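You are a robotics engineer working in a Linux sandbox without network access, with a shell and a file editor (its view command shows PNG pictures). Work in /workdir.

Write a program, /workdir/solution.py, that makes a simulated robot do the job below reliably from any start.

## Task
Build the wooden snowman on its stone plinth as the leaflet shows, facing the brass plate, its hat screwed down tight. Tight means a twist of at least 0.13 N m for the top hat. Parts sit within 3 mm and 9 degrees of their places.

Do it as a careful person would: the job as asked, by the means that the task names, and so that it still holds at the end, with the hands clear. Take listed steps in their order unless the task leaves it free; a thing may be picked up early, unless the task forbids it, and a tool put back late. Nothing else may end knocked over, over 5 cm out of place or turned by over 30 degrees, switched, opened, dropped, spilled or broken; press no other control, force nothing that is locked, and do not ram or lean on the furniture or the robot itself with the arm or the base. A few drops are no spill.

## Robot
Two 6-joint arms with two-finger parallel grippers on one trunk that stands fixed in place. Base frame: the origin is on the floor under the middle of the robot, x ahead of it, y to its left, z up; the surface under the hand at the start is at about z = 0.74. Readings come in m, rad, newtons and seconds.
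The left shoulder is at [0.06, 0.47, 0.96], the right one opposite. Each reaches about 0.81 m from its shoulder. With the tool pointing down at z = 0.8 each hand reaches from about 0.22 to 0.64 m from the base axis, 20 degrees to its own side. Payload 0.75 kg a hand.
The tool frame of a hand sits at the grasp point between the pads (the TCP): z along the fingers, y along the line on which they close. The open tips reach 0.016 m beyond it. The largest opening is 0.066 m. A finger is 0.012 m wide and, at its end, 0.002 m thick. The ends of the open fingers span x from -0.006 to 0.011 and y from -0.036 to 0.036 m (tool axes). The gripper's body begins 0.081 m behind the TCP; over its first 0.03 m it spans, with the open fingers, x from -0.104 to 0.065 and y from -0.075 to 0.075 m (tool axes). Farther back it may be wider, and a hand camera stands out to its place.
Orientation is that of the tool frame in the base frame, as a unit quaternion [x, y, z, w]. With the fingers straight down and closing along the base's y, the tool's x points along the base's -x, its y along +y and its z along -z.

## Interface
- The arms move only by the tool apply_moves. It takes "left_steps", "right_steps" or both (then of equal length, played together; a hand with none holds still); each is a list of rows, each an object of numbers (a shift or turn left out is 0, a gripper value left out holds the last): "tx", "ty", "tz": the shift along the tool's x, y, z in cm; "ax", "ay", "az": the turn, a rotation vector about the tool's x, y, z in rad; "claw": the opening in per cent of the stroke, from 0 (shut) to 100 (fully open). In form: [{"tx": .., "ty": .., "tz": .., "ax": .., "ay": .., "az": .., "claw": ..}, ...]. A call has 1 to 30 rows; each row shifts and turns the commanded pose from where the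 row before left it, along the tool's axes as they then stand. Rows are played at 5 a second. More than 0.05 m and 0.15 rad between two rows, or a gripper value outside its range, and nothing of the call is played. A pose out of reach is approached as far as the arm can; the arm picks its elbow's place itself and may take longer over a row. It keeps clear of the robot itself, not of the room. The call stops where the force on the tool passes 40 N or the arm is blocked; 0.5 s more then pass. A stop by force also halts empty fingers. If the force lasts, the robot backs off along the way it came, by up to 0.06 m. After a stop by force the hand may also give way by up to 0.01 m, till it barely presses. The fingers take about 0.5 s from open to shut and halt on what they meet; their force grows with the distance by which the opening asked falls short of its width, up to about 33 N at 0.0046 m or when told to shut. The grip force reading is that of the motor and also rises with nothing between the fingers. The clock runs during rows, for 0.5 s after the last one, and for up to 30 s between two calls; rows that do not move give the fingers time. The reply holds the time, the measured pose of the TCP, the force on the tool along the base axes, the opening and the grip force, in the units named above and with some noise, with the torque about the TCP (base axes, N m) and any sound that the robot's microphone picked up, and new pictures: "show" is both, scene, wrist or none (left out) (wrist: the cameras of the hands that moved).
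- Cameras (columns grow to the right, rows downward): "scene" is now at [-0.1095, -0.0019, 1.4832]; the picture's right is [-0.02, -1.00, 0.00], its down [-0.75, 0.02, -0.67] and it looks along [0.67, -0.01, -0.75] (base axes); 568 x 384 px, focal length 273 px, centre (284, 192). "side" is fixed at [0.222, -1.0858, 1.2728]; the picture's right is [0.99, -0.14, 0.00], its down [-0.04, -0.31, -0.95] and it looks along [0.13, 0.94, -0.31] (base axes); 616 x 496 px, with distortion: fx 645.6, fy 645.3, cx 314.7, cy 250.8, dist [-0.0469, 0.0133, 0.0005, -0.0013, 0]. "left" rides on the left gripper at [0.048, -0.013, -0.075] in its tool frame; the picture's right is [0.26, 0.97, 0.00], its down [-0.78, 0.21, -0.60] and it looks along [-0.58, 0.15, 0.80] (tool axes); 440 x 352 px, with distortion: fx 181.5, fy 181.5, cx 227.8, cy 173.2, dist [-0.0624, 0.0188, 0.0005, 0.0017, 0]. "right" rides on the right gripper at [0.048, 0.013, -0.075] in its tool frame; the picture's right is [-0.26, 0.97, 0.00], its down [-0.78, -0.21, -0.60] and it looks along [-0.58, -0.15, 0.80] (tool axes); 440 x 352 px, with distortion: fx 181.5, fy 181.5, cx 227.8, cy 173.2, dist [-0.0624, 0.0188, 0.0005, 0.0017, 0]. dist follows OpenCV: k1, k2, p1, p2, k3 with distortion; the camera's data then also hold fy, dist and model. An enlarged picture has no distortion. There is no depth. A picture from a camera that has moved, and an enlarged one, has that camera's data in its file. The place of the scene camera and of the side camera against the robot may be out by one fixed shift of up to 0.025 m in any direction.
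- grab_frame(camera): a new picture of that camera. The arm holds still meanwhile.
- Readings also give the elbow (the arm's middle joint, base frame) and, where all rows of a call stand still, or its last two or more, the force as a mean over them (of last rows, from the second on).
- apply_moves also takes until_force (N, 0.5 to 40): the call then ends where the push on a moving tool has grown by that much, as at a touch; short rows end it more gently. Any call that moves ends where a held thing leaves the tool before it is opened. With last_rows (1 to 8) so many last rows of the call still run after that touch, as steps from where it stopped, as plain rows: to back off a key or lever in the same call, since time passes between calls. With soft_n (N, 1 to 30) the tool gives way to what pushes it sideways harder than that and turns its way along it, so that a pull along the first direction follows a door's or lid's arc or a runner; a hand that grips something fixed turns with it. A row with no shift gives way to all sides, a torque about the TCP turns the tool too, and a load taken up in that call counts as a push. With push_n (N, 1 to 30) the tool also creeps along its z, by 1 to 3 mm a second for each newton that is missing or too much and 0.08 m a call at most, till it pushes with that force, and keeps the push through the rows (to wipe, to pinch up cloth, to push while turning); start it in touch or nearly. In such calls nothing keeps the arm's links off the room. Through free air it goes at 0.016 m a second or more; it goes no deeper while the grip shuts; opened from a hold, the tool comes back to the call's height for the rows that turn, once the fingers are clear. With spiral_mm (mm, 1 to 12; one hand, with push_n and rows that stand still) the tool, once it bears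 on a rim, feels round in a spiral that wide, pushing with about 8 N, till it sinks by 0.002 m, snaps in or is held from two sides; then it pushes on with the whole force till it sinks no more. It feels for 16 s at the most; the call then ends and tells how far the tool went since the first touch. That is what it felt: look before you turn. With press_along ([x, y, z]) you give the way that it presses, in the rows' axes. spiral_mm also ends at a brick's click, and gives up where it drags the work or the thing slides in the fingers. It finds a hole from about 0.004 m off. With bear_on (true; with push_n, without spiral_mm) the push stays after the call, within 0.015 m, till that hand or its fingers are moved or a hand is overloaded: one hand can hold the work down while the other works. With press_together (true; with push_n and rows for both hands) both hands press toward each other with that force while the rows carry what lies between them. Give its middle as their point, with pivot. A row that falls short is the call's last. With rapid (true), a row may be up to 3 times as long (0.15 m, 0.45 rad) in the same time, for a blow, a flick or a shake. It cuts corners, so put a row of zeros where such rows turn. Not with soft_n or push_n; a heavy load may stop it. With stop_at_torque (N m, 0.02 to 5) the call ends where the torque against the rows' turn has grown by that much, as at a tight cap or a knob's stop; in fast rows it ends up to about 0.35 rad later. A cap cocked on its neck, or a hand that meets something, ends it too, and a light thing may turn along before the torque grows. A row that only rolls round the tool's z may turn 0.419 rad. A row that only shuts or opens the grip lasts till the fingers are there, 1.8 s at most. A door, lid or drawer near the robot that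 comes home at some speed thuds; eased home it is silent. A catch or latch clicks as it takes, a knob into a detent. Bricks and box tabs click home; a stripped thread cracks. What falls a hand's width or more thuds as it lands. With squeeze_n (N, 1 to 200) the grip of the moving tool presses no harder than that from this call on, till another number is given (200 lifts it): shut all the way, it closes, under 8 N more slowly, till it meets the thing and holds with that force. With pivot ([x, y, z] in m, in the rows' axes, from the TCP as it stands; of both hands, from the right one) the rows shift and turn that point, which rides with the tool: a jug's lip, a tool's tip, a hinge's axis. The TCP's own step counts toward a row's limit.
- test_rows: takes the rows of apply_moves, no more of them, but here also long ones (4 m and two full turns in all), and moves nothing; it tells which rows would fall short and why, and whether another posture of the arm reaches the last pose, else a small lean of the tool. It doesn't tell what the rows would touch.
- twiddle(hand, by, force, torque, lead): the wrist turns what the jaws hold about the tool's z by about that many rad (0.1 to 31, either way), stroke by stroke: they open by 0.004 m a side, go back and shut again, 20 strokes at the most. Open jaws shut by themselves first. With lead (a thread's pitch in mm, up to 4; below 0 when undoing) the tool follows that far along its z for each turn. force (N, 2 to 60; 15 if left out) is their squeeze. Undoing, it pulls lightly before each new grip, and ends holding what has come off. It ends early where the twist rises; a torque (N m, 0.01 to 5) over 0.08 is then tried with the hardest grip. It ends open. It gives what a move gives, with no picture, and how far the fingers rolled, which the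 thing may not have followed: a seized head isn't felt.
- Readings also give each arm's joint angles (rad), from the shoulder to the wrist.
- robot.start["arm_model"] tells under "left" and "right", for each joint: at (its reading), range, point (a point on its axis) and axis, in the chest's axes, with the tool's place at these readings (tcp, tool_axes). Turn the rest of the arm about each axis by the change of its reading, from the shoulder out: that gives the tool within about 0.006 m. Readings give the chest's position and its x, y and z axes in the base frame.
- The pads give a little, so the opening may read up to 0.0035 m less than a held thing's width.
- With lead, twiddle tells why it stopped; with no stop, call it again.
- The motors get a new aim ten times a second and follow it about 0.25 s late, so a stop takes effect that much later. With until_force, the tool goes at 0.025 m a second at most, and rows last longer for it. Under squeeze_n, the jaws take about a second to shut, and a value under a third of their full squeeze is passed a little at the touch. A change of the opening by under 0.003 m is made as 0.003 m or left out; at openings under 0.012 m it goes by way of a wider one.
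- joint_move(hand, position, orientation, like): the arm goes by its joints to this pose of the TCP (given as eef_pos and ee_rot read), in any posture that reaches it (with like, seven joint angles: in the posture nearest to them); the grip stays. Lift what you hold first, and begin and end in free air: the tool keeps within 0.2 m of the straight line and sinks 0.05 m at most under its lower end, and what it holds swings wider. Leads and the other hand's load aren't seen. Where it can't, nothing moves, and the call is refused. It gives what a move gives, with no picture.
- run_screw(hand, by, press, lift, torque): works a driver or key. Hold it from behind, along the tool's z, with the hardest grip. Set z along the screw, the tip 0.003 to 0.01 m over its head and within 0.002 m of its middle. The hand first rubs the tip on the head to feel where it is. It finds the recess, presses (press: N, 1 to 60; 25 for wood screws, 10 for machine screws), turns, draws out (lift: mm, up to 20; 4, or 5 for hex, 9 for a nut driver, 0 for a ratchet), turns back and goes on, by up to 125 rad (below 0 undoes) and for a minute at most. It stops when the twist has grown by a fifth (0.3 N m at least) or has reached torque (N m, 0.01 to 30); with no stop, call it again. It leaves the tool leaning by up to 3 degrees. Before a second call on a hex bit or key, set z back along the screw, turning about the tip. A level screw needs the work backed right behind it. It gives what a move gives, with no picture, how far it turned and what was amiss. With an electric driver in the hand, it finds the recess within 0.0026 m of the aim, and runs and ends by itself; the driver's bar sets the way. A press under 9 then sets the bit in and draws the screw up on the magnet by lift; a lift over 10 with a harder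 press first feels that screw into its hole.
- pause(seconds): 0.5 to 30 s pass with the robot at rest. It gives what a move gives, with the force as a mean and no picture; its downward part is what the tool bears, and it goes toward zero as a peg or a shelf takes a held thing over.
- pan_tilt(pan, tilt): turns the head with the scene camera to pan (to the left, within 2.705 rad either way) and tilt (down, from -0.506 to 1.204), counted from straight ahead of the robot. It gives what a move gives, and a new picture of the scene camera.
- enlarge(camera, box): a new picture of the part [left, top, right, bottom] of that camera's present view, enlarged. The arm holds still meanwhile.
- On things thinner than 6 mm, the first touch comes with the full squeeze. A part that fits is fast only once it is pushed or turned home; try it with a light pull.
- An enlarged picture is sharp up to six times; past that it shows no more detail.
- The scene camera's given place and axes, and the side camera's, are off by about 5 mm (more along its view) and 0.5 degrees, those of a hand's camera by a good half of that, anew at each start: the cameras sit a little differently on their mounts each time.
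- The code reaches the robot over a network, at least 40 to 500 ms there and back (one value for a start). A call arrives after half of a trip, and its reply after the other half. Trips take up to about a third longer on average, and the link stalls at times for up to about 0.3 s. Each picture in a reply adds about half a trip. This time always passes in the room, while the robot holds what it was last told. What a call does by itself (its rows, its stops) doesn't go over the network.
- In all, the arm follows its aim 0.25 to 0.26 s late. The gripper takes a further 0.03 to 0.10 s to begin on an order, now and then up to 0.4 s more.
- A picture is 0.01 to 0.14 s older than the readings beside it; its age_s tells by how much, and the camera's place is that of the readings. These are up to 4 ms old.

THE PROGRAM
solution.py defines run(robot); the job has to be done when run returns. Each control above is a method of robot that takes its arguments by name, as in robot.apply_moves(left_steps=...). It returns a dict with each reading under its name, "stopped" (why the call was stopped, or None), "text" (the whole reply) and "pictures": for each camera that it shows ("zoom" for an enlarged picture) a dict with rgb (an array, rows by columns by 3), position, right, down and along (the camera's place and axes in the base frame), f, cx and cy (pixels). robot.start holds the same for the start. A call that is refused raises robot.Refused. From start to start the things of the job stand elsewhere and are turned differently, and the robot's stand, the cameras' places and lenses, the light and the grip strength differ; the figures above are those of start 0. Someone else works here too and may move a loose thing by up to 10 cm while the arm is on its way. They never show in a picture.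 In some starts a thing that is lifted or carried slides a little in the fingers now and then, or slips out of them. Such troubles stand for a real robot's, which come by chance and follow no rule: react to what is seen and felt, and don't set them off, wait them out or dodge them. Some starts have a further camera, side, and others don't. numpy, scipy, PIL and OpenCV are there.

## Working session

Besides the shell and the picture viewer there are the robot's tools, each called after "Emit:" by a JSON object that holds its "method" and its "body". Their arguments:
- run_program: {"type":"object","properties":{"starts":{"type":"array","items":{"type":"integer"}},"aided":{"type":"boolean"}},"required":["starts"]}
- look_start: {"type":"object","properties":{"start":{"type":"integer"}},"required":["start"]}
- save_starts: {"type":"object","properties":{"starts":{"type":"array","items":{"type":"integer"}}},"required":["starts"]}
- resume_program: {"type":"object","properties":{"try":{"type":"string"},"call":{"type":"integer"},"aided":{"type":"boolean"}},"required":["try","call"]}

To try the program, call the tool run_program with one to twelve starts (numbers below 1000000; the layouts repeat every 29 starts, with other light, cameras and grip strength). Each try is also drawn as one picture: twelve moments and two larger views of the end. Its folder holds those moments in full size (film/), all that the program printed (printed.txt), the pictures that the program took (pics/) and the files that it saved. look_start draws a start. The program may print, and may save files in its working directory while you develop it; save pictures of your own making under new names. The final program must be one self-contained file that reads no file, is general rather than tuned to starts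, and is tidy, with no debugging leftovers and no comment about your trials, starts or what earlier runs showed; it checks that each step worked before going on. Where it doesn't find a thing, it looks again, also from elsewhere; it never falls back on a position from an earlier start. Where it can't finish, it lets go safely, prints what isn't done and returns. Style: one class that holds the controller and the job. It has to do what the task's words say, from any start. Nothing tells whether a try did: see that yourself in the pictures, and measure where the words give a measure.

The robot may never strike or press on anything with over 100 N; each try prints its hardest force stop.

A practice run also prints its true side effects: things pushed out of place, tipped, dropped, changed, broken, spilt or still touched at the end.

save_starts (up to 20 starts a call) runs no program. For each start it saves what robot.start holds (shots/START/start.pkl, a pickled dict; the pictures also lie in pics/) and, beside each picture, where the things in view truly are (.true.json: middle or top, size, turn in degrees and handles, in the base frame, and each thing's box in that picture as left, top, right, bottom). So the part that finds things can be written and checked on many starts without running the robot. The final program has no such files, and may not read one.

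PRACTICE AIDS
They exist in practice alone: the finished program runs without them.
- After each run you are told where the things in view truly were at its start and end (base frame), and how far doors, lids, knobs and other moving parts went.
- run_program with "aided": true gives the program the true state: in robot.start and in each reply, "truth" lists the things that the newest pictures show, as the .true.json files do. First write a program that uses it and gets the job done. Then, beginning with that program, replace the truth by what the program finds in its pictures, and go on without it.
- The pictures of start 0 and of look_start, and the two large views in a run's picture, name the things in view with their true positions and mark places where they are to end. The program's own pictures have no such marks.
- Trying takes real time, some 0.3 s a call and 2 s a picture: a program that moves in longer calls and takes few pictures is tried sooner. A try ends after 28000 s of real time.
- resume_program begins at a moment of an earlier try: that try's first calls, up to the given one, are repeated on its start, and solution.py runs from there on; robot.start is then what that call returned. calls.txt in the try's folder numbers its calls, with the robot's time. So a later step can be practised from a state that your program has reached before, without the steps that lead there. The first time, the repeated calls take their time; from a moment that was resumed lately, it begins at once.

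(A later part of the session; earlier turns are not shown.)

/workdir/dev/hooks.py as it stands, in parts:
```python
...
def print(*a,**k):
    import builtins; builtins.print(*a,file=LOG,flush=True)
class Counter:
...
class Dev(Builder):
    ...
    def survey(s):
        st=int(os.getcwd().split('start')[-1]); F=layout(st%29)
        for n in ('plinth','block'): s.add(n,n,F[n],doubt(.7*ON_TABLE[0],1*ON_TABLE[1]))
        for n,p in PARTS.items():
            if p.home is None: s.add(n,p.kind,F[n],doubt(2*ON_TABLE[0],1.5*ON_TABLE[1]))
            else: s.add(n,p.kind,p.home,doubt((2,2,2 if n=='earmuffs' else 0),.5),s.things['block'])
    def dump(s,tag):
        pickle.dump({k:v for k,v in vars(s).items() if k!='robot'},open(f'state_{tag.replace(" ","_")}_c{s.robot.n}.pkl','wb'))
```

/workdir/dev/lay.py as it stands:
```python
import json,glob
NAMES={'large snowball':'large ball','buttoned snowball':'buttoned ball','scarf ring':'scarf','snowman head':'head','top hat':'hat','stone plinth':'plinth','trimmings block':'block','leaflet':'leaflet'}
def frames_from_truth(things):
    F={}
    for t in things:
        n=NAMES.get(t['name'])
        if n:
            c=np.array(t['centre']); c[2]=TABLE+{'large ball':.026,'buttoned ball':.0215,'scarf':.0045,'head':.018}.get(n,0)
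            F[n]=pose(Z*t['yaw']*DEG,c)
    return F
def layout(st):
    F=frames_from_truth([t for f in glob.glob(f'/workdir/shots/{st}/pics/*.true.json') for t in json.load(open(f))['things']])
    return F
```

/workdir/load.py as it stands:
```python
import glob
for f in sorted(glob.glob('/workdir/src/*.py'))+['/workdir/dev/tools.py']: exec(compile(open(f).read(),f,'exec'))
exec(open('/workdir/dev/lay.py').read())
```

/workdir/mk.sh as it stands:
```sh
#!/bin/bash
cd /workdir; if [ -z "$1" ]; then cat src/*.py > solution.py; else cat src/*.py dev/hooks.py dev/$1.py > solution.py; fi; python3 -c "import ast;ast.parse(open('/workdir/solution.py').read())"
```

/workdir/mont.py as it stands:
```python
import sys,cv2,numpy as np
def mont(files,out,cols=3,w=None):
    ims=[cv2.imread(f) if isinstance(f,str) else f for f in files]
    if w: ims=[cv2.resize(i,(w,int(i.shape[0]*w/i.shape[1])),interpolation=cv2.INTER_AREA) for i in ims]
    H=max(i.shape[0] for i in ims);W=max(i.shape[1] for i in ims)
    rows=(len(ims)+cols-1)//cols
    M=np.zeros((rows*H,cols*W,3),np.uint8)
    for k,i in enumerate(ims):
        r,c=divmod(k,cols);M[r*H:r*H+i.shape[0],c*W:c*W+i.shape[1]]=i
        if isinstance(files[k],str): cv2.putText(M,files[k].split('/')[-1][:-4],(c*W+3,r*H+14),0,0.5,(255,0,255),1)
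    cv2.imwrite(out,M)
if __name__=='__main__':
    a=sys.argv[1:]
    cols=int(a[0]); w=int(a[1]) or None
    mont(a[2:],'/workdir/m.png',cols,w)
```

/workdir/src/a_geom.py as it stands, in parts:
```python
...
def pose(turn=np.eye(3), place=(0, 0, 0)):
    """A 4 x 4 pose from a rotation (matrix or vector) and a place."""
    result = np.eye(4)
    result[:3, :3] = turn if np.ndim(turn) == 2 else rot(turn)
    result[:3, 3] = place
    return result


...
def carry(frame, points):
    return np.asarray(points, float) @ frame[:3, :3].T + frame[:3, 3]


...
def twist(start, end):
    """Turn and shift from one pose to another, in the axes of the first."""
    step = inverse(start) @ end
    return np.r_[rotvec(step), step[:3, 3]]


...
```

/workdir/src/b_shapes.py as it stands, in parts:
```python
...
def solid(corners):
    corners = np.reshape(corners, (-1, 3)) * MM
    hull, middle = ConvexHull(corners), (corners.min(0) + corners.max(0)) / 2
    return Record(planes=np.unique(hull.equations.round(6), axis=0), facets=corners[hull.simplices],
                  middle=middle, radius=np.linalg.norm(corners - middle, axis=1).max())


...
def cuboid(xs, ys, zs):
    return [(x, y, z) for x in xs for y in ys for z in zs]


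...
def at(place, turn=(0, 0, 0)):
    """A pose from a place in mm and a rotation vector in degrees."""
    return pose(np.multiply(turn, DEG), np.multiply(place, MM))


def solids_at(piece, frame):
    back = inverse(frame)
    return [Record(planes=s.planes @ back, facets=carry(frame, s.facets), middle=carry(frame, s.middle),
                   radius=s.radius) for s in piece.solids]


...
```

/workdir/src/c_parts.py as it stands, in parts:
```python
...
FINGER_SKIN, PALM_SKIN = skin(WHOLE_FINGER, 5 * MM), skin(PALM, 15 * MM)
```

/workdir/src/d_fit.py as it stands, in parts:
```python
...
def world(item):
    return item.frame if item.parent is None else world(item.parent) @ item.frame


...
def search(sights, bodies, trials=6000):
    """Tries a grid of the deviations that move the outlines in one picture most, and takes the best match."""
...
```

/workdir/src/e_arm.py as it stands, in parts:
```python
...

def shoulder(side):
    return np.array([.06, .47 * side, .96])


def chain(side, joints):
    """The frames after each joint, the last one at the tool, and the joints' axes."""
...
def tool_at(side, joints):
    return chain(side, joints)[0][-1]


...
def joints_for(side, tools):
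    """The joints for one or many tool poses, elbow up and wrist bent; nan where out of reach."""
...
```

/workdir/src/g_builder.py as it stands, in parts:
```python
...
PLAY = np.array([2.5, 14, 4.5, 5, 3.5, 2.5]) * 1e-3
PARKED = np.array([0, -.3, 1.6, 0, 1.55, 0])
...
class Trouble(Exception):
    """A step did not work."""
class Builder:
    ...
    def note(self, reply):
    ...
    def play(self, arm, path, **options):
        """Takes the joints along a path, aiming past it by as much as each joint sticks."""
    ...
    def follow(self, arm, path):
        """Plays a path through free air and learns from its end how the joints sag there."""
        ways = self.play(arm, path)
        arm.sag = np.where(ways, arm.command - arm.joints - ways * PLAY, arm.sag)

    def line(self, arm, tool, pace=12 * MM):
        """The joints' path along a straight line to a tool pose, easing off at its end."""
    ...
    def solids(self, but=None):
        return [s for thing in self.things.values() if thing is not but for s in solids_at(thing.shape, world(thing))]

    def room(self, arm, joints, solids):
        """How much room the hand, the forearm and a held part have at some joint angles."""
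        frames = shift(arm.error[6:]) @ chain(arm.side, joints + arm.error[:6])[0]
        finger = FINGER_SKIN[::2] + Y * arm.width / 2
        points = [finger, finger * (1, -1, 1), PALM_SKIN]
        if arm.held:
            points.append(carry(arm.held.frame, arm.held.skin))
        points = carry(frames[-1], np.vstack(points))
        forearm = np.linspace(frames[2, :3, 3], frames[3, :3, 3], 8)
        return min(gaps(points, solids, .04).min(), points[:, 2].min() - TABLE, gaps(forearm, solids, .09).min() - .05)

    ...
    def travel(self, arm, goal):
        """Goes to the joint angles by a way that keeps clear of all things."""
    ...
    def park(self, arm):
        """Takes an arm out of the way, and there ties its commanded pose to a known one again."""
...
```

Emit:
{"method": "run_program", "body": {"starts": [2], "aided": true}}

```text
start 2: the program ran to its end; ended at 58 s after 264 calls; force stops 0; side effects: none; picture: runs/012_start2/film.png
truly, at the start (base frame, m): stone plinth middle [0.405, 0.121, 0.834], turned -94.0 degrees; large snowball middle [0.275, 0.191, 0.766], turned -101.0 degrees; buttoned snowball middle [0.369, 0.37, 0.762], turned 13.0 degrees; snowman head middle [0.474, 0.282, 0.758], turned 48.0 degrees; scarf ring middle [0.372, 0.294, 0.744], turned -160.0 degrees; earmuff band middle [0.362, -0.137, 0.783], turned -95.0 degrees; carrot nose middle [0.235, -0.092, 0.788], turned -95.0 degrees; mitten arm middle [0.314, -0.098, 0.784], turned -95.0 degrees; mitten arm middle [0.308, -0.168, 0.784], turned -95.0 degrees; toy broom middle [0.416, -0.108, 0.806], turned -95.0 degrees; tall fir tree middle [0.413, -0.177, 0.798], turned -95.0 degrees; top hat middle [0.54, 0.183, 0.756], turned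 -75.0 degrees; trimmings block middle [0.336, -0.135, 0.771], turned -95.0 degrees; leaflet middle [0.707, 0.136, 0.873], turned -92.0 degrees
truly, at the end (base frame, m): stone plinth middle [0.405, 0.121, 0.834], turned -94.0 degrees; large snowball middle [0.275, 0.191, 0.766], turned -101.0 degrees; buttoned snowball middle [0.369, 0.37, 0.762], turned 13.0 degrees; snowman head middle [0.474, 0.282, 0.758], turned 48.0 degrees; scarf ring middle [0.372, 0.294, 0.744], turned -160.0 degrees; earmuff band middle [0.362, -0.137, 0.783], turned -95.0 degrees; carrot nose middle [0.235, -0.092, 0.788], turned -95.0 degrees; mitten arm middle [0.314, -0.098, 0.784], turned -95.0 degrees; mitten arm middle [0.308, -0.168, 0.784], turned -95.0 degrees; toy broom middle [0.416, -0.108, 0.806], turned -95.0 degrees; tall fir tree middle [0.413, -0.177, 0.798], turned -95.0 degrees; top hat middle [0.54, 0.183, 0.756], turned -75.0 degrees; big white pom-pom middle [0.53, -0.457, 0.778], turned -90.0 degrees; big green pom-pom middle [0.53, -0.523, 0.778], turned -90.0 degrees; big red pom-pom middle [0.595, -0.457, 0.778], turned -90.0 degrees; big white pom-pom middle [0.595, -0.523, 0.778], turned -90.0 degrees
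```

```bash
cd /workdir; cat runs/012_start2/log.txt | tail -5; python3 - <<'E'
exec(open('load.py').read())
o=pickle.load(open('runs/012_start2/tests.pkl','rb'))
import collections,re
print(collections.Counter(re.sub(r'[-\d.]+','#',r['text']).replace('left','H').replace('right','H')[:330] for s,q,r in o).most_common(8))
E
```

```text
   joints off [-16  -5   7  17  -2 -10] rows 16 sag [16  5 -7  0  2 10]
   joints off [-23  -5   7  19   2 -12] rows 22 sag [ 23   5  -7 -19  -2  12]
[('every row is in reach', 244), ("H hand would fall short: row # (row #: the arm would meet the robot's body; short by # m and # rad; no clear posture reaches the last pose from here; it does with the tool turned by [#, #, #] rad about the base axes)", 9), ("H hand would fall short: row #, #, # (row #: the arm would meet the robot's body; short by # m and # rad; no clear posture reaches the last pose from here)", 2), ("H hand would fall short: row #, #, # (row #: the arm would meet the robot's body; short by # m and # rad; no clear posture reaches the last pose from here; it does with the tool turned by [#, #, #] rad about the base axes)", 2), ("H hand would fall short: row #, #, #, #, #, # (row #: the arm would meet the robot's body; short by # m and # rad; no clear posture reaches the last pose from here)", 1), ("H hand would fall short: row #, #, #, # (row #: the arm would meet the robot's body; short by # m and # rad; no clear posture reaches the last pose from here)", 1), ("H hand would fall short: row #, # (row #: the arm would meet the robot's body; short by # m and # rad; no clear posture reaches the last pose from here)", 1)]
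```

```bash
cd /workdir; python3 - <<'E'
exec(open('load.py').read())
np.set_printoptions(precision=3)
o=pickle.load(open('runs/012_start2/tests.pkl','rb'))
import re
ok=[]
for s,q,r in o:
    m=re.search(r'short: row (\d+)',r['text'])
    if m:
        j=np.linspace(PARKED,q,31)[int(m[1])]; F=chain(s,j)[0]
        print(s,m[1],j,'elbow',F[2,:3,3],'wrist',F[3,:3,3],'tcp',F[-1,:3,3],re.search(r'\(row \d+: ([^;]*;[^;]*)',r['text'])[1][20:])
    else:
        F=chain(s,q)[0]; ok.append(np.r_[s,q,F[3,:3,3],F[-1,:3,3]])
ok=np.array(ok); print(ok[np.argsort(ok[:,7])[:14]]); print(ok[np.argsort(-ok[:,5])[:5]])
E
```

```text
-1 28 [ 1.172  0.341  2.128 -0.369  0.353 -0.572] elbow [ 0.121 -0.326  1.223] wrist [ 0.193 -0.154  0.988] tcp [ 0.242 -0.102  0.802] he robot's body; short by 0.012 m and 0.035 rad
-1 30 [ 1.163  0.505  1.772 -0.021  0.871 -0.129] elbow [ 0.138 -0.289  1.194] wrist [ 0.229 -0.079  0.999] tcp [ 0.231 -0.082  0.8  ] he robot's body; short by 0.008 m and 0.017 rad
-1 30 [ 1.343  0.992  1.203 -2.757  0.359  1.55 ] elbow [ 0.124 -0.194  1.074] wrist [0.179 0.044 0.899] tcp [0.248 0.223 0.843] he robot's body; short by 0.017 m and 0.035 rad
-1 30 [ 1.596  0.404  1.998 -1.169  0.974 -1.897] elbow [ 0.056 -0.297  1.212] wrist [ 0.051 -0.095  0.991] tcp [ 0.202 -0.064  0.864] he robot's body; short by 0.004 m and 0.017 rad
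1 28 [ 1.292  0.522  1.909 -0.944  0.579 -0.743] elbow [0.115 0.277 1.19 ] wrist [0.169 0.088 0.963] tcp [0.271 0.054 0.794] he robot's body; short by 0.021 m and 0.087 rad
-1 30 [1.217 0.744 1.567 0.299 0.379 0.998] elbow [ 0.146 -0.238  1.141] wrist [ 0.222 -0.031  0.938] tcp [0.233 0.061 0.761] he robot's body; short by 0.01 m and 0.0 rad
1 28 [ 1.248 -0.208  2.913 -1.519  0.679  1.202] elbow [0.059 0.474 1.266] wrist [0.099 0.353 0.994] tcp [0.237 0.336 0.85 ] he robot's body; short by 0.007 m and 0.035 rad
1 28 [ 0.976  0.526  2.104 -0.423  1.312 -1.632] elbow [0.173 0.303 1.19 ] wrist [0.256 0.181 0.928] tcp [0.249 0.332 0.797] he robot's body; short by 0.012 m and 0.105 rad
-1 30 [ 0.888  0.368  2.396  2.157  0.567 -2.745] elbow [ 0.163 -0.343  1.218] wrist [ 0.233 -0.257  0.94 ] tcp [ 0.238 -0.11   0.805] he robot's body; short by 0.004 m and 0.017 rad
1 25 [ 1.098  0.187  2.575 -1.261  0.725  1.236] elbow [0.112 0.368 1.244] wrist [0.163 0.269 0.965] tcp [0.283 0.311 0.811] he robot's body; short by 0.003 m and 0.017 rad
-1 27 [ 1.419  0.451  2.19  -1.77   0.985  1.121] elbow [ 0.088 -0.288  1.204] wrist [ 0.11  -0.145  0.941] tcp [ 0.283 -0.089  0.86 ] he robot's body; short by 0.013 m and 0.035 rad
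1 30 [ 1.472  0.767  1.415 -1.437  0.587 -1.96 ] elbow [0.085 0.22  1.135] wrist [ 0.109 -0.024  0.963] tcp [ 0.231 -0.141  0.855] he robot's body; short by 0.024 m and 0.105 rad
1 30 [ 1.007 -0.03   2.501 -0.186  0.612 -1.084] elbow [0.087 0.427 1.262] wrist [0.187 0.27  1.027] tcp [0.212 0.27  0.828] he robot's body; short by 0.009 m and 0.052 rad
-1 30 [ 1.468  0.826  1.323 -1.587  0.63   0.64 ] elbow [ 0.087 -0.21   1.12 ] wrist [0.113 0.039 0.956] tcp [0.244 0.163 0.869] he robot's body; short by 0.008 m and 0.017 rad
-1 29 [ 1.423  1.039  1.083 -1.806  0.603 -1.71 ] elbow [ 0.103 -0.184  1.061] wrist [0.14  0.068 0.904] tcp [0.272 0.204 0.84 ] he robot's body; short by 0.03 m and 0.105 rad
1 30 [ 0.97   0.207  2.454  0.681  0.113 -1.758] elbow [0.128 0.371 1.241] wrist [0.206 0.257 0.975] tcp [0.238 0.186 0.791] he robot's body; short by 0.014 m and 0.07 rad
[[ 1.     1.584  0.862  0.872 -1.186  1.362  1.406  0.053 -0.092  1.062  0.233 -0.124  0.983]
 [-1.     1.559  1.033  0.743 -1.109  0.875 -3.032  0.067  0.112  1.001  0.206  0.222  0.908]
 [-1.     1.501  0.498  1.89  -1.243  1.176  2.335  0.088 -0.07   0.976  0.263 -0.073  0.88 ]
 [-1.     1.457  0.625  1.361 -0.879  0.478  0.587  0.117  0.025  1.048  0.202  0.155  0.922]
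 [-1.     1.433  0.775  1.142 -0.722  1.81  -2.347  0.133  0.06   1.031  0.248 -0.051  0.91 ]
 [-1.     1.333  0.078  2.021 -0.472  1.613 -0.982  0.14  -0.138  1.103  0.206 -0.253  0.954]
 [-1.     1.068 -0.305  2.712 -1.185  0.412  0.966  0.141 -0.323  1.041  0.254 -0.271  0.885]
 [ 1.     1.394  0.863  1.175 -1.228  1.065 -0.195  0.154 -0.056  0.975  0.326 -0.086  0.879]
 [ 1.     1.337  0.469  1.632 -0.539  0.826  2.459  0.164  0.035  1.049  0.249  0.     0.872]
 [ 1.     1.315  0.488  1.762 -1.548  1.023 -0.051  0.168  0.057  1.009  0.353  0.024  0.94 ]
 [ 1.     1.182  0.127  2.306 -1.513  0.575 -0.955  0.171  0.2    1.022  0.311  0.144  0.891]
 [ 1.     1.229 -0.009  1.94  -0.232  0.804 -0.976  0.173  0.152  1.155  0.231  0.087  0.975]
 [ 1.     1.205  0.216  2.217 -0.448  1.391  0.619  0.173  0.173  1.012  0.213  0.308  0.87 ]
 [-1.     1.326  0.803  1.484 -0.894  1.757  1.541  0.177 -0.001  0.928  0.299 -0.143  0.86 ]]
[[ 1.     0.387  0.656  1.072 -0.084  2.089  0.345  0.548  0.271  1.114  0.437  0.332  0.959]
 [-1.     1.081  0.774  1.245 -0.604  2.082 -2.305  0.306 -0.009  1.003  0.323 -0.188  0.916]
 [ 1.     0.474  0.779  0.81  -0.414  2.02  -2.432  0.552  0.217  1.126  0.505  0.323  0.963]
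 [-1.     1.029  0.504  1.672 -0.292  1.941 -0.751  0.289 -0.09   1.023  0.252 -0.255  0.918]
 [-1.     0.938  0.96   1.21  -0.895  1.897  1.488  0.372 -0.045  0.914  0.421 -0.228  0.853]]
```

```bash
cd /workdir; cat > t13.py <<'E'
exec(open('load.py').read())
np.set_printoptions(precision=3)
o=pickle.load(open('runs/012_start2/tests.pkl','rb'))
import re
def cloud(s,q):
    F=chain(s,q)[0]; f=FINGER_SKIN[::4]+Y*.033
    return carry(F[-1],np.vstack([f,f*(1,-1,1),PALM_SKIN]))
bad=[];ok=[]
for s,q,r in o:
    m=re.search(r'short: row (\d+)',r['text']); P=np.linspace(PARKED,q,31)
    if m: bad.append(cloud(s,P[int(m[1])])); ok.append(cloud(s,P[int(m[1])-1]))
    else: ok.append(cloud(s,q))
res=[]
for a in np.arange(.12,.26,.005):
  for b in np.arange(.8,1.1,.005):
    d=lambda c: np.maximum(c[:,0]-a,c[:,2]-b).min()
    B=np.array([d(c) for c in bad]); O=np.array([d(c) for c in ok if c[:,0].min()<.27])
    res.append((np.maximum(B,0).sum()+np.maximum(-O,0).sum(),a,b,B.max(),O.min()))
res.sort(); print(np.array(res[:5]))
a,b=res[0][1:3]; d=lambda c: np.maximum(c[:,0]-a,c[:,2]-b)
for c in bad: print('bad',round(d(c).min(),3),c[d(c).argmin()])
for c in ok:
    if d(c).min()<-0.003: print('ok',round(d(c).min(),3),c[d(c).argmin()])
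E
python3 t13.py
```

```text
[[ 0.017  0.175  0.835  0.003 -0.013]
 [ 0.019  0.165  0.845  0.004 -0.009]
 [ 0.02   0.165  0.85   0.002 -0.009]
 [ 0.022  0.16   0.85   0.007 -0.009]
 [ 0.024  0.16   0.845  0.007 -0.004]]
bad -0.005 [ 0.17  -0.119  0.828]
bad -0.001 [ 0.174 -0.087  0.83 ]
bad -0.021 [0.152 0.135 0.814]
bad 0.003 [ 0.176 -0.045  0.838]
bad -0.028 [0.135 0.062 0.807]
bad -0.012 [0.163 0.002 0.821]
bad 0.0 [0.175 0.348 0.833]
bad -0.016 [0.159 0.23  0.808]
bad -0.005 [ 0.161 -0.194  0.83 ]
bad -0.006 [0.169 0.29  0.821]
bad -0.006 [ 0.169 -0.09   0.829]
bad -0.013 [ 0.154 -0.017  0.822]
bad -0.002 [0.173 0.295 0.833]
bad -0.003 [0.17  0.084 0.832]
bad -0.025 [0.144 0.126 0.81 ]
bad -0.007 [0.168 0.207 0.822]
ok -0.013 [0.157 0.057 0.822]
```

```bash
cd /workdir; python3 - <<'E'
s=open('src/e_arm.py').read()
s=s.replace("""

def shoulder(side):""","""TRUNK = [solid(cuboid((-300, 185), (-600, 600), (0, 850))), solid(cuboid((-300, 0), (-300, 300), (0, 1600))),
         solid(cuboid((-40, 150), (380, 560), (0, 1000))), solid(cuboid((-40, 150), (-560, -380), (0, 1000)))]


def shoulder(side):""",1)
open('src/e_arm.py','w').write(s)
s=open('src/g_builder.py').read()
s=s.replace("return [s for thing in self.things.values() if thing is not but for s in solids_at(thing.shape, world(thing))]",
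"return TRUNK + [s for thing in self.things.values() if thing is not but\n                        for s in solids_at(thing.shape, world(thing))]")
s=s.replace("forearm = np.linspace(frames[2, :3, 3], frames[3, :3, 3], 8)","forearm = np.linspace(frames[2, :3, 3], frames[3, :3, 3], 8)[2:]")
s=s.replace("""        ways = self.play(arm, path)
""","""        ways = self.play(arm, path)
        if np.abs(arm.joints - path[-1]).max() > .08:
            raise Trouble(f'the {arm.name} arm fell short')
""")
open('src/g_builder.py','w').write(s)
E
./mk.sh e6
```

```text
(no output)
```

Emit:
{"method": "run_program", "body": {"starts": [2], "aided": true}}

```text
start 2: the program ran to its end; ended at 260 s after 184 calls; force stops 0; side effects: none; picture: runs/013_start2/film.png
truly, at the start (base frame, m): stone plinth middle [0.405, 0.121, 0.834], turned -94.0 degrees; large snowball middle [0.275, 0.191, 0.766], turned -101.0 degrees; buttoned snowball middle [0.369, 0.37, 0.762], turned 13.0 degrees; snowman head middle [0.474, 0.282, 0.758], turned 48.0 degrees; scarf ring middle [0.372, 0.294, 0.744], turned -160.0 degrees; earmuff band middle [0.362, -0.137, 0.783], turned -95.0 degrees; carrot nose middle [0.235, -0.092, 0.788], turned -95.0 degrees; mitten arm middle [0.314, -0.098, 0.784], turned -95.0 degrees; mitten arm middle [0.308, -0.168, 0.784], turned -95.0 degrees; toy broom middle [0.416, -0.108, 0.806], turned -95.0 degrees; tall fir tree middle [0.413, -0.177, 0.798], turned -95.0 degrees; top hat middle [0.54, 0.183, 0.756], turned -75.0 degrees; trimmings block middle [0.336, -0.135, 0.771], turned -95.0 degrees; leaflet middle [0.707, 0.136, 0.873], turned -92.0 degrees
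truly, at the end (base frame, m): stone plinth middle [0.405, 0.121, 0.834], turned -94.0 degrees; large snowball middle [0.419, 0.12, 0.798], turned -94.0 degrees; buttoned snowball middle [0.419, 0.12, 0.845], turned -94.0 degrees; snowman head middle [0.419, 0.12, 0.894], turned -93.0 degrees; scarf ring middle [0.419, 0.12, 0.872], turned -3.0 degrees; earmuff band middle [0.362, -0.137, 0.783], turned -95.0 degrees; carrot nose middle [0.235, -0.092, 0.788], turned -95.0 degrees; mitten arm middle [0.314, -0.098, 0.784], turned -95.0 degrees; mitten arm middle [0.308, -0.168, 0.784], turned -95.0 degrees; toy broom middle [0.416, -0.108, 0.806], turned -95.0 degrees; tall fir tree middle [0.413, -0.177, 0.798], turned -95.0 degrees; top hat middle [0.54, 0.183, 0.756], turned -75.0 degrees; leaflet middle [0.707, 0.136, 0.873], turned -92.0 degrees; trimmings block middle [0.336, -0.135, 0.771], turned -95.0 degrees; big white pom-pom middle [0.53, -0.457, 0.778], turned -90.0 degrees; big green pom-pom middle [0.53, -0.523, 0.778], turned -90.0 degrees
```

```bash
cd /workdir; tail -n +16 runs/013_start2/log.txt | cut -c1-170 | head -90
```

```text
   joints off [  0 -14   0   5   3  -3] rows 22 sag [-2 -9 -7  1 -1 -1]
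PLAN large ball 2.5832732994105974 left 50.00000000000001 0.058 [0.1465, 0.1365, np.float64(-0.002)]
   joints off [ 1 18  1  2 -2 -4] rows 32 sag [ -1 -18  -1  -2   2   4]
  [7 c22] plinth:137/0.93 block:30/0.83 largeb:67/0.96 [ 0.3  -0.13 -0.52  1.76 -0.16 -0.57]
   joints off [-3 -2 -1 -6  1  9] rows 3 sag [  2 -16   0   4   1  -4]
  [8 c24] plinth:112/0.65 block:24/1.00 largeb:82/0.94 [ 0.16 -0.11 -0.13 -0.37 -0.66  0.49]
   joints off [ 2 -3  5  2 -4 -1] rows 3 sag [  0 -13  -6   2   5  -4]
  [9 c26] plinth:72/0.49 largeb:91/0.99 [-0.09 -0.    0.05 -0.15  0.51 -0.55]
take off [ 0.08 -0.15  0.03] [0.22 1.05 0.34]
   joints off [ 3 -1  4 -3  0  1] rows 1 sag [  0 -12  -9   5   4  -5]
  [10 c28] plinth:72/0.57 largeb:90/0.98 [-0.05  0.03  0.03  0.48  0.2  -0.01]
take off [-0.25 -0.07 -0.05] [-0.32  1.98 -0.28]
   joints off [ 1  6 -5  9  5 -5] rows 1 sag [  0 -18  -5  -4   4   1]
  [11 c30] plinth:72/0.57 block:9/0.89 largeb:92/0.95 [ 0.01  0.03  0.04 -0.21 -0.22  0.04]
take off [0.18 0.39 0.  ] [ 0.71 -1.24 -1.08]
   joints off [  1   4  -3 -17   2   8] rows 1 sag [ -1 -22  -1  13   2  -7]
  [12 c32] plinth:64/0.62 largeb:91/0.99 [-0.04  0.01  0.05 -0.1   0.26 -0.12]
take off [-0.79 -0.23 -0.2 ] [-1.17  1.85 -0.72]
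   joints off [-1 -2 -2  9  0 -2] rows 1 sag [  0 -20   1   4   2  -5]
width 0.055 0.058
   joints off [-2 -1  0 -4 -6  4] rows 5 sag [  0 -18   0   8   8  -9]
  [13 c36] plinth:137/0.82 largeb:88/0.98 [ 0.11 -0.06  0.06  0.08 -0.7   0.74]
in hand [-0.17  0.16 -0.01 -0.09  0.16 -0.1 ]
   joints off [ 4  0  1 -1  8 -7] rows 18 sag [ -5 -18  -1   9   0  -2]
  [14 c38] plinth:25/0.88 block:117/0.97 largeb:91/0.85 righta:14/0.79 tree:13/0.92 broom:16/0.75 [-0.23 -0.09  0.31 -3.24 -1.16  0.01]
   joints off [-6  0  4  3 -2 -5] rows 2 sag [  1 -18  -4   6   2   3]
  [15 c41] plinth:66/0.89 block:108/0.96 largeb:93/0.85 righta:11/0.64 broom:13/0.77 [-0.02  0.08  0.12 -0.39  0.    0.18]
  [16 c41] plinth:41/0.39 block:264/0.99 largeb:80/0.95 righta:38/0.97 broom:36/0.72 [-0.02  0.08  0.12 -0.39  0.    0.18]
   joints off [ 1  0 -3 -4  1  7] rows 1 sag [  0 -18  -2  10   0  -3]
  [17 c44] plinth:70/0.90 block:110/0.97 largeb:92/0.84 righta:12/0.58 broom:9/0.89 [-0.06  0.05  0.01  0.14  0.22 -0.26]
  [18 c44] plinth:38/0.29 block:245/0.99 largeb:84/0.95 righta:37/0.95 broom:36/0.72 [-0.06  0.05  0.01  0.14  0.22 -0.26]
hover [-0.08  0.3   0.04 -0.32  0.3   0.49] [ 2.06 -3.74  2.84 15.02 -3.32 -5.96]
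  [19 c47] plinth:87/0.89 block:107/0.99 largeb:91/0.90 broom:9/0.89 [ 0.03 -0.01 -0.01  0.16 -0.26  0.18]
  [20 c47] plinth:19/0.00 block:92/0.99 largeb:101/0.96 broom:28/0.89 [ 0.03 -0.01 -0.01  0.16 -0.26  0.18]
in 0.1465 [  0.1   -0.17  -0.37   0.45  -0.72 146.95] [ 2.06 -4.09  4.17 12.02 -6.56  0.16]
  [21 c50] plinth:84/0.85 block:104/0.98 largeb:92/0.90 nose:9/1.00 [-0.02 -0.02 -0.02  0.22 -0.12 -0.33]
  [22 c50] plinth:13/0.00 block:75/1.00 largeb:105/0.97 nose:13/1.00 [-0.02 -0.02 -0.02  0.22 -0.12 -0.33]
in 0.1365 [  0.12  -0.67   0.15   1.51  -0.2  144.68] [  2.06   6.61   7.25   3.24 -10.48 -10.6 ]
  [23 c54] plinth:165/0.87 largeb:84/0.18 broom:9/0.00 [-0.15  0.12  0.18  1.2   0.67  0.46]
  [24 c54] plinth:116/0.97 [-0.15  0.12  0.18  1.2   0.67  0.46]
in -0.002 [ 0.99 -0.88 -0.79  4.72 -0.6   3.73] [ -4.94   6.54  -5.59   5.16 -10.68   8.  ]
   joints off [-1 12 -2  1  0  1] rows 6 sag [  1 -30  -1   9   1  -4]
  [25 c57] plinth:156/0.97 block:34/0.97 largeb:68/0.93 righta:10/0.90 tree:18/0.83 broom:27/0.70 [ 0.02 -0.08 -0.02 -0.67 -0.42  0.35]
left [-0.13 -0.07 -0.03 -0.07  0.23  0.43]
PLAN buttoned ball 0.5127178552878466 left 30.000000000000004 0.049 [0.0945, 0.08449999999999999, np.float64(-0.002)]
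   joints off [  2 -11  -3   7   3  -8] rows 48 sag [ -1 -19   2   3  -3   3]
  [26 c61] button:102/0.93 scarf:62/1.00 [-0.22 -0.19 -0.09 -2.91 -0.    0.58]
   joints off [-4 -2  1  3 -5  3] rows 4 sag [  2 -17   1   0   2   1]
  [27 c63] button:126/0.88 scarf:67/0.96 [-0.04 -0.07  0.05 -0.6   0.36  0.58]
   joints off [ 0  1 -3  1  6  1] rows 3 sag [  3 -18   4  -1  -3   0]
  [28 c65] button:139/0.87 scarf:58/0.91 [ 0.06 -0.    0.05  0.12 -0.2  -0.21]
take off [-0.01  0.18 -0.07] [0.09 0.38 0.67]
width 0.046 0.049
   joints off [ 0  7  5  1 -4  6] rows 4 sag [  3 -25  -1  -2   0  -6]
  [29 c68] button:139/0.90 scarf:31/1.00 [-0.    0.02  0.02  0.1   0.08 -0.11]
in hand [-0.16 -0.27  0.11 -0.03 -0.41  0.34]
   joints off [ 3 -1 -5 -3  5 -5] rows 25 sag [  0 -24   4   1  -4  -1]
  [30 c70] plinth:99/0.97 largeb:34/0.97 button:131/0.82 scarf:43/0.72 head:37/0.95 hat:22/0.77 [-0.25  0.04  0.33  1.59 -1.94  0.42]
   joints off [-1  1 -3  1  7 -8] rows 2 sag [  1 -25   8   0 -12   7]
  [31 c73] plinth:103/0.98 largeb:32/1.00 button:139/0.85 scarf:43/0.77 head:35/0.97 hat:24/0.75 [ 0.13 -0.15 -0.08  0.03  0.36 -0.18]
  [32 c73] plinth:104/0.96 button:184/0.77 hat:69/0.83 [ 0.13 -0.15 -0.08  0.03  0.36 -0.18]
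   joints off [ 0 -5  6 -6 -8 12] rows 1 sag [  1 -19   1   0  -4  -4]
  [33 c76] plinth:117/0.98 largeb:37/1.00 button:138/0.88 scarf:49/0.67 head:37/1.00 hat:19/0.74 [-0.07  0.08  0.    0.5   0.41  1.02]
  [34 c76] plinth:108/0.96 button:196/0.76 hat:52/0.67 [-0.07  0.08  0.    0.5   0.41  1.02]
hover [ 0.37 -0.43  0.28 -0.57  0.3   0.06] [-1.89 -5.35  5.74 -0.33 -7.75 -2.  ]
   joints off [ 0  2  8  8 -3 -7] rows 1 sag [  0 -22  -6  -8  -2   3]
  [35 c79] plinth:111/0.99 largeb:36/1.00 button:137/0.86 scarf:51/0.67 head:40/0.93 hat:19/0.74 [ 0.08 -0.04 -0.03 -0.42 -0.45 -0.26]
  [36 c79] plinth:83/0.99 button:206/0.76 hat:56/0.75 [ 0.08 -0.04 -0.03 -0.42 -0.45 -0.26]
hover [-0.65  0.18 -0.31  0.21 -1.67 -3.81] [  2.81  -7.64 -10.81  -2.86   1.84   0.13]
   joints off [ 0  4 -1 -4  3  2] rows 1 sag [  0 -25  -5  -4  -5   1]
  [37 c82] plinth:113/0.97 largeb:34/1.00 button:137/0.86 scarf:47/0.70 head:38/1.00 hat:20/0.70 [-0.02 -0.01  0.   -0.17  0.19  0.08]
  [38 c82] plinth:97/0.98 button:200/0.76 hat:53/0.74 [-0.02 -0.01  0.   -0.17  0.19  0.08]
hover [ 0.03  0.33  0.13 -0.91  0.58 -1.19] [  2.81 -39.42  -9.62  -9.35  -1.32   3.19]
   joints off [ 0  3 -3  1  3 -3] rows 1 sag [  0 -29  -5  -5  -7   4]
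  [39 c85] plinth:119/0.98 largeb:37/1.00 button:138/0.88 scarf:48/0.69 head:38/0.97 hat:18/0.61 [ 0.08  0.05 -0.02  0.34 -0.48 -0.07]
  [40 c85] plinth:96/0.98 button:201/0.78 hat:49/0.80 [ 0.08  0.05 -0.02  0.34 -0.48 -0.07]
hover [-0.18  0.1  -0.01  0.73 -0.03 -1.13] [  2.81 -42.89  -7.62  -0.22 -10.92   1.13]
   joints off [ 0  2 -6  0  0  0] rows 1 sag [  0 -31   1  -5  -7   4]
  [41 c88] plinth:110/0.99 largeb:36/1.00 button:139/0.88 scarf:50/0.68 head:39/0.90 hat:16/0.81 [ 0.01 -0.02  0.01 -0.05  0.12  0.22]
  [42 c88] plinth:102/0.97 button:199/0.77 hat:56/0.71 [ 0.01 -0.02  0.01 -0.05  0.12  0.22]
hover [ 0.16 -0.19 -0.12  1.22  0.94  0.66] [  2.81 -45.32   5.48 -10.1  -10.71   6.12]
   joints off [ 0 -2  1 -1 -4  1] rows 1 sag [  0 -30   0  -5  -3   2]
  [43 c91] plinth:114/0.98 largeb:37/1.00 button:139/0.88 scarf:48/0.71 head:39/0.95 hat:19/0.74 [-0.05  0.01  0.01  0.08  0.3   0.16]
  [44 c91] plinth:101/0.98 button:199/0.76 hat:56/0.71 [-0.05  0.01  0.01  0.08  0.3   0.16]
hover [ 0.16 -0.15 -0.06  0.08  0.23  0.47] [  2.81 -43.78   4.53  -9.1    0.67   4.94]
  [45 c94] plinth:106/1.00 largeb:42/1.00 button:134/0.86 scarf:51/0.61 head:37/0.97 hat:18/0.78 [-0.08 -0.02 -0.08 -0.6   0.65  0.1 ]
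  [46 c94] plinth:61/0.98 button:245/0.80 hat:51/0.71 [-0.08 -0.02 -0.08 -0.6   0.65  0.1 ]
in 0.0945 [ 0.29 -0.07  0.02  0.38  0.71 99.04] [  0.81 -10.95   9.45  -8.89  -9.39   8.  ]
  [47 c97] plinth:111/0.95 largeb:43/1.00 button:134/0.90 scarf:45/0.56 head:37/0.92 hat:17/0.82 [ 0.01  0.05  0.02  0.56 -0.26  0.29]
  [48 c97] plinth:31/0.97 button:300/0.83 hat:39/0.69 [ 0.01  0.05  0.02  0.56 -0.26  0.29]
```

```bash
cd /workdir; grep -E "^(PLAN|hover|in |left|take|width|  REPLY|Trace)" runs/013_start2/log.txt | tail -n +21 | cut -c1-110; cd runs/013_start2/ov; python3 /workdir/mont.py 3 600 009.jpg 017.jpg 018.jpg 023.jpg 043.jpg 044.jpg; ls /workdir/m.png
```

```text
hover [ 0.16 -0.19 -0.12  1.22  0.94  0.66] [  2.81 -45.32   5.48 -10.1  -10.71   6.12]
hover [ 0.16 -0.15 -0.06  0.08  0.23  0.47] [  2.81 -43.78   4.53  -9.1    0.67   4.94]
in 0.0945 [ 0.29 -0.07  0.02  0.38  0.71 99.04] [  0.81 -10.95   9.45  -8.89  -9.39   8.  ]
in 0.08449999999999999 [ 0.4  -0.04 -0.03  0.58  0.24 90.17] [  0.81  -7.68  10.29  -7.9  -14.04   7.36]
in -0.002 [ 0.36 -0.45 -0.02  0.15  0.55  3.6 ] [-4.36 -1.54 -1.88 -8.47 -4.75  4.85]
left [-0.15  0.1   0.08  0.09 -0.05  0.15]
PLAN scarf 0.828088228982289 left 10.000000000000012 0.0378 [0.051500000000000004, 0.0415, np.float64(-0.002)]
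take off [-0.27  0.2   0.25] [ 0.01 -0.27 -0.02]
width 0.0363 0.0378
in hand [-0.27  0.2  -0.09 -0.03 -0.25 -0.33]
hover [-0.08  0.21  0.07 -1.38 -1.   -1.41] [ 1.94 -7.65 -3.71  5.41 -4.9  -2.12]
hover [ 0.05  0.06  0.06  1.21  1.82 -1.31] [  1.85 -36.72  -6.61  -5.75  -3.97   4.18]
hover [ 0.17 -0.01  0.02 -0.9  -0.4  -0.58] [  4.52 -37.66  -7.5   -1.55  -5.49   4.87]
hover [-0.21  0.12  0.04 -1.44 -1.25  0.44] [ -3.46 -35.66  -6.77   4.75  -5.49  -3.2 ]
hover [ 0.19 -0.23 -0.    1.58  1.34  0.16] [-0.67 -9.86 -6.85 -0.36 -5.49 -1.28]
hover [-0.44  0.38  0.11 -0.41 -1.19 -0.05] [  4.47 -11.86   4.9   -1.17  -7.49   6.72]
in 0.051500000000000004 [ 0.09 -0.33 -0.06  0.87  0.31 53.13] [  4.08  -8.25   7.75  -3.59 -13.13   3.81]
in 0.0415 [ 0.13 -0.12 -0.1   0.64 -0.76 46.43] [  3.08  -3.77  11.86   3.48 -17.84   1.81]
in -0.002 [-0.48 -0.09  0.2   0.09 -0.19  0.71] [-0.98 -1.34 -0.55 -1.52 -7.09  6.32]
left [ 0.03  0.04  0.02  0.29 -0.21  0.13]
PLAN head 0.02040816326530612 left 19.999999999999993 0.042 [0.042499999999999996, 0.0325, np.float64(-0.002)]
take off [ 0.39  0.01 -0.19] [ 0.08 -1.41 -0.71]
take off [ 0.19 -0.1   0.27] [ 0.58  0.14 -0.32]
width 0.0396 0.042
in hand [-0.39  0.36  0.21  0.06  0.07  0.01]
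hover [-0.3  -0.1   0.   -0.13 -0.45 -0.33] [-1.79 -5.93  2.04  7.37 -6.8  -2.94]
in 0.042499999999999996 [-0.42 -0.11  0.08  0.13 -0.43 42.54] [  4.78  -6.98   4.2    2.24 -10.78  -0.82]
in 0.0325 [-0.08  0.23  0.1  -0.08  0.09 32.22] [ 1.33 -7.06  4.65  5.24 -8.29 -6.24]
in -0.002 [0.01 0.19 0.18 0.01 0.08 0.75] [ -2.57  -4.51   7.63  12.03 -15.26  -9.74]
left [-0.66  0.74  0.13  0.17  0.08  0.28]
/workdir/m.png
```

View /workdir/m.png

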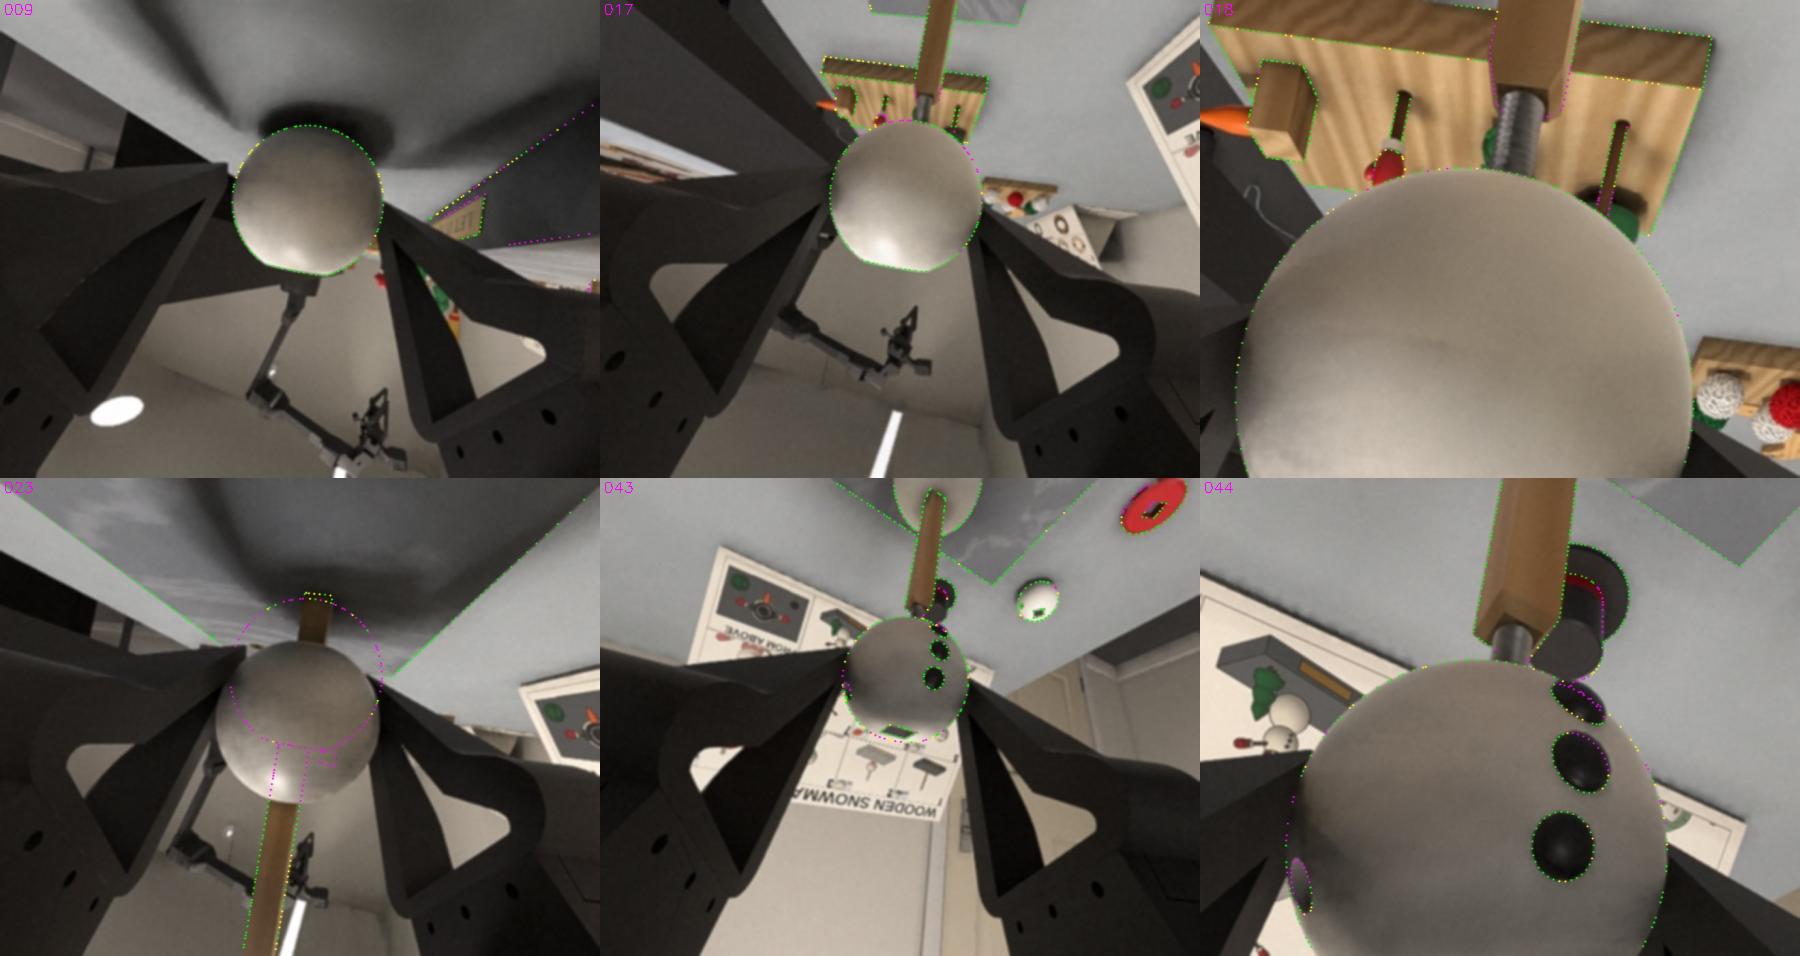

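```bash
cd /workdir; cat > dev/e7.py <<'E'
def run(robot):
    b=Dev(Counter(robot)); b.survey(); rng=np.random.default_rng(0); out=[]
    for arm in b.arms: b.park(arm)
    arm=b.arms[0]
    q0=joints_for(1,pose(Z*-1.0,(.36,.2,.98))@at((0,0,0),-30*Y)@at((0,0,0),20*Z)@at((0,0,0),180*Y)); b.travel(arm,q0)
    def go(cmds,tag,hold=1):
        rows=[]
        for c in cmds:
            st=twist(tool_at(1,arm.command),tool_at(1,c)); arm.command=c.copy()
            rows.append(dict(zip(('ax','ay','az','tx','ty','tz'),(st*(1,1,1,100,100,100)).tolist())))
        r=b.note(robot.apply_moves(left_steps=rows+[{}]*hold)); out.append((tag,arm.command-q0,arm.joints-q0,r['time'],r['left_force'],r['left_wrist_torque'],twist(tool_at(1,arm.joints),pose(Rotation.from_quat(r['left_ee_rot']).as_matrix(),r['left_eef_pos']))))
    amp=np.array([1.5,4,2,2,2,1.5])*1e-3
    for k in [*range(0,12),*range(12,-12,-1),*range(-12,1)]:
        go([q0+k*amp],'ramp')
        if k%6==0: go([arm.command],'wait',8)
    for k in range(24):
        t=q0+rng.normal(0,.004,6)
        go([t+PLAY*a for a in (2.2,-2,1.8,-1.6,1.4,-1.2,1,-.8,.5,0)],'dither'); out[-1]=out[-1]
    for k in range(24):
        t=q0+rng.normal(0,.004,6)
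        go([t+PLAY*a for a in (-3,-3,0,.5,.8,1)],'oneway')
    pickle.dump(out,open('tests.pkl','wb'))
E
./mk.sh e7
```

```text
(no output)
```

Emit:
{"method": "run_program", "body": {"starts": [2], "aided": true}}

```text
start 2: the program ran to its end; ended at 209 s after 111 calls; force stops 0; side effects: none; picture: runs/014_start2/film.png
truly, at the start (base frame, m): stone plinth middle [0.405, 0.121, 0.834], turned -94.0 degrees; large snowball middle [0.275, 0.191, 0.766], turned -101.0 degrees; buttoned snowball middle [0.369, 0.37, 0.762], turned 13.0 degrees; snowman head middle [0.474, 0.282, 0.758], turned 48.0 degrees; scarf ring middle [0.372, 0.294, 0.744], turned -160.0 degrees; earmuff band middle [0.362, -0.137, 0.783], turned -95.0 degrees; carrot nose middle [0.235, -0.092, 0.788], turned -95.0 degrees; mitten arm middle [0.314, -0.098, 0.784], turned -95.0 degrees; mitten arm middle [0.308, -0.168, 0.784], turned -95.0 degrees; toy broom middle [0.416, -0.108, 0.806], turned -95.0 degrees; tall fir tree middle [0.413, -0.177, 0.798], turned -95.0 degrees; top hat middle [0.54, 0.183, 0.756], turned -75.0 degrees; trimmings block middle [0.336, -0.135, 0.771], turned -95.0 degrees; leaflet middle [0.707, 0.136, 0.873], turned -92.0 degrees
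truly, at the end (base frame, m): stone plinth middle [0.405, 0.121, 0.834], turned -94.0 degrees; large snowball middle [0.275, 0.191, 0.766], turned -101.0 degrees; buttoned snowball middle [0.369, 0.37, 0.762], turned 13.0 degrees; snowman head middle [0.474, 0.282, 0.758], turned 48.0 degrees; scarf ring middle [0.372, 0.294, 0.744], turned -160.0 degrees; earmuff band middle [0.362, -0.137, 0.783], turned -95.0 degrees; carrot nose middle [0.235, -0.092, 0.788], turned -95.0 degrees; mitten arm middle [0.314, -0.098, 0.784], turned -95.0 degrees; mitten arm middle [0.308, -0.168, 0.784], turned -95.0 degrees; toy broom middle [0.416, -0.108, 0.806], turned -95.0 degrees; tall fir tree middle [0.413, -0.177, 0.798], turned -95.0 degrees; top hat middle [0.54, 0.183, 0.756], turned -75.0 degrees; leaflet middle [0.707, 0.136, 0.873], turned -92.0 degrees; big white pom-pom middle [0.53, -0.457, 0.778], turned -90.0 degrees; trimmings block middle [0.336, -0.135, 0.771], turned -95.0 degrees; big green pom-pom middle [0.53, -0.523, 0.778], turned -90.0 degrees
```

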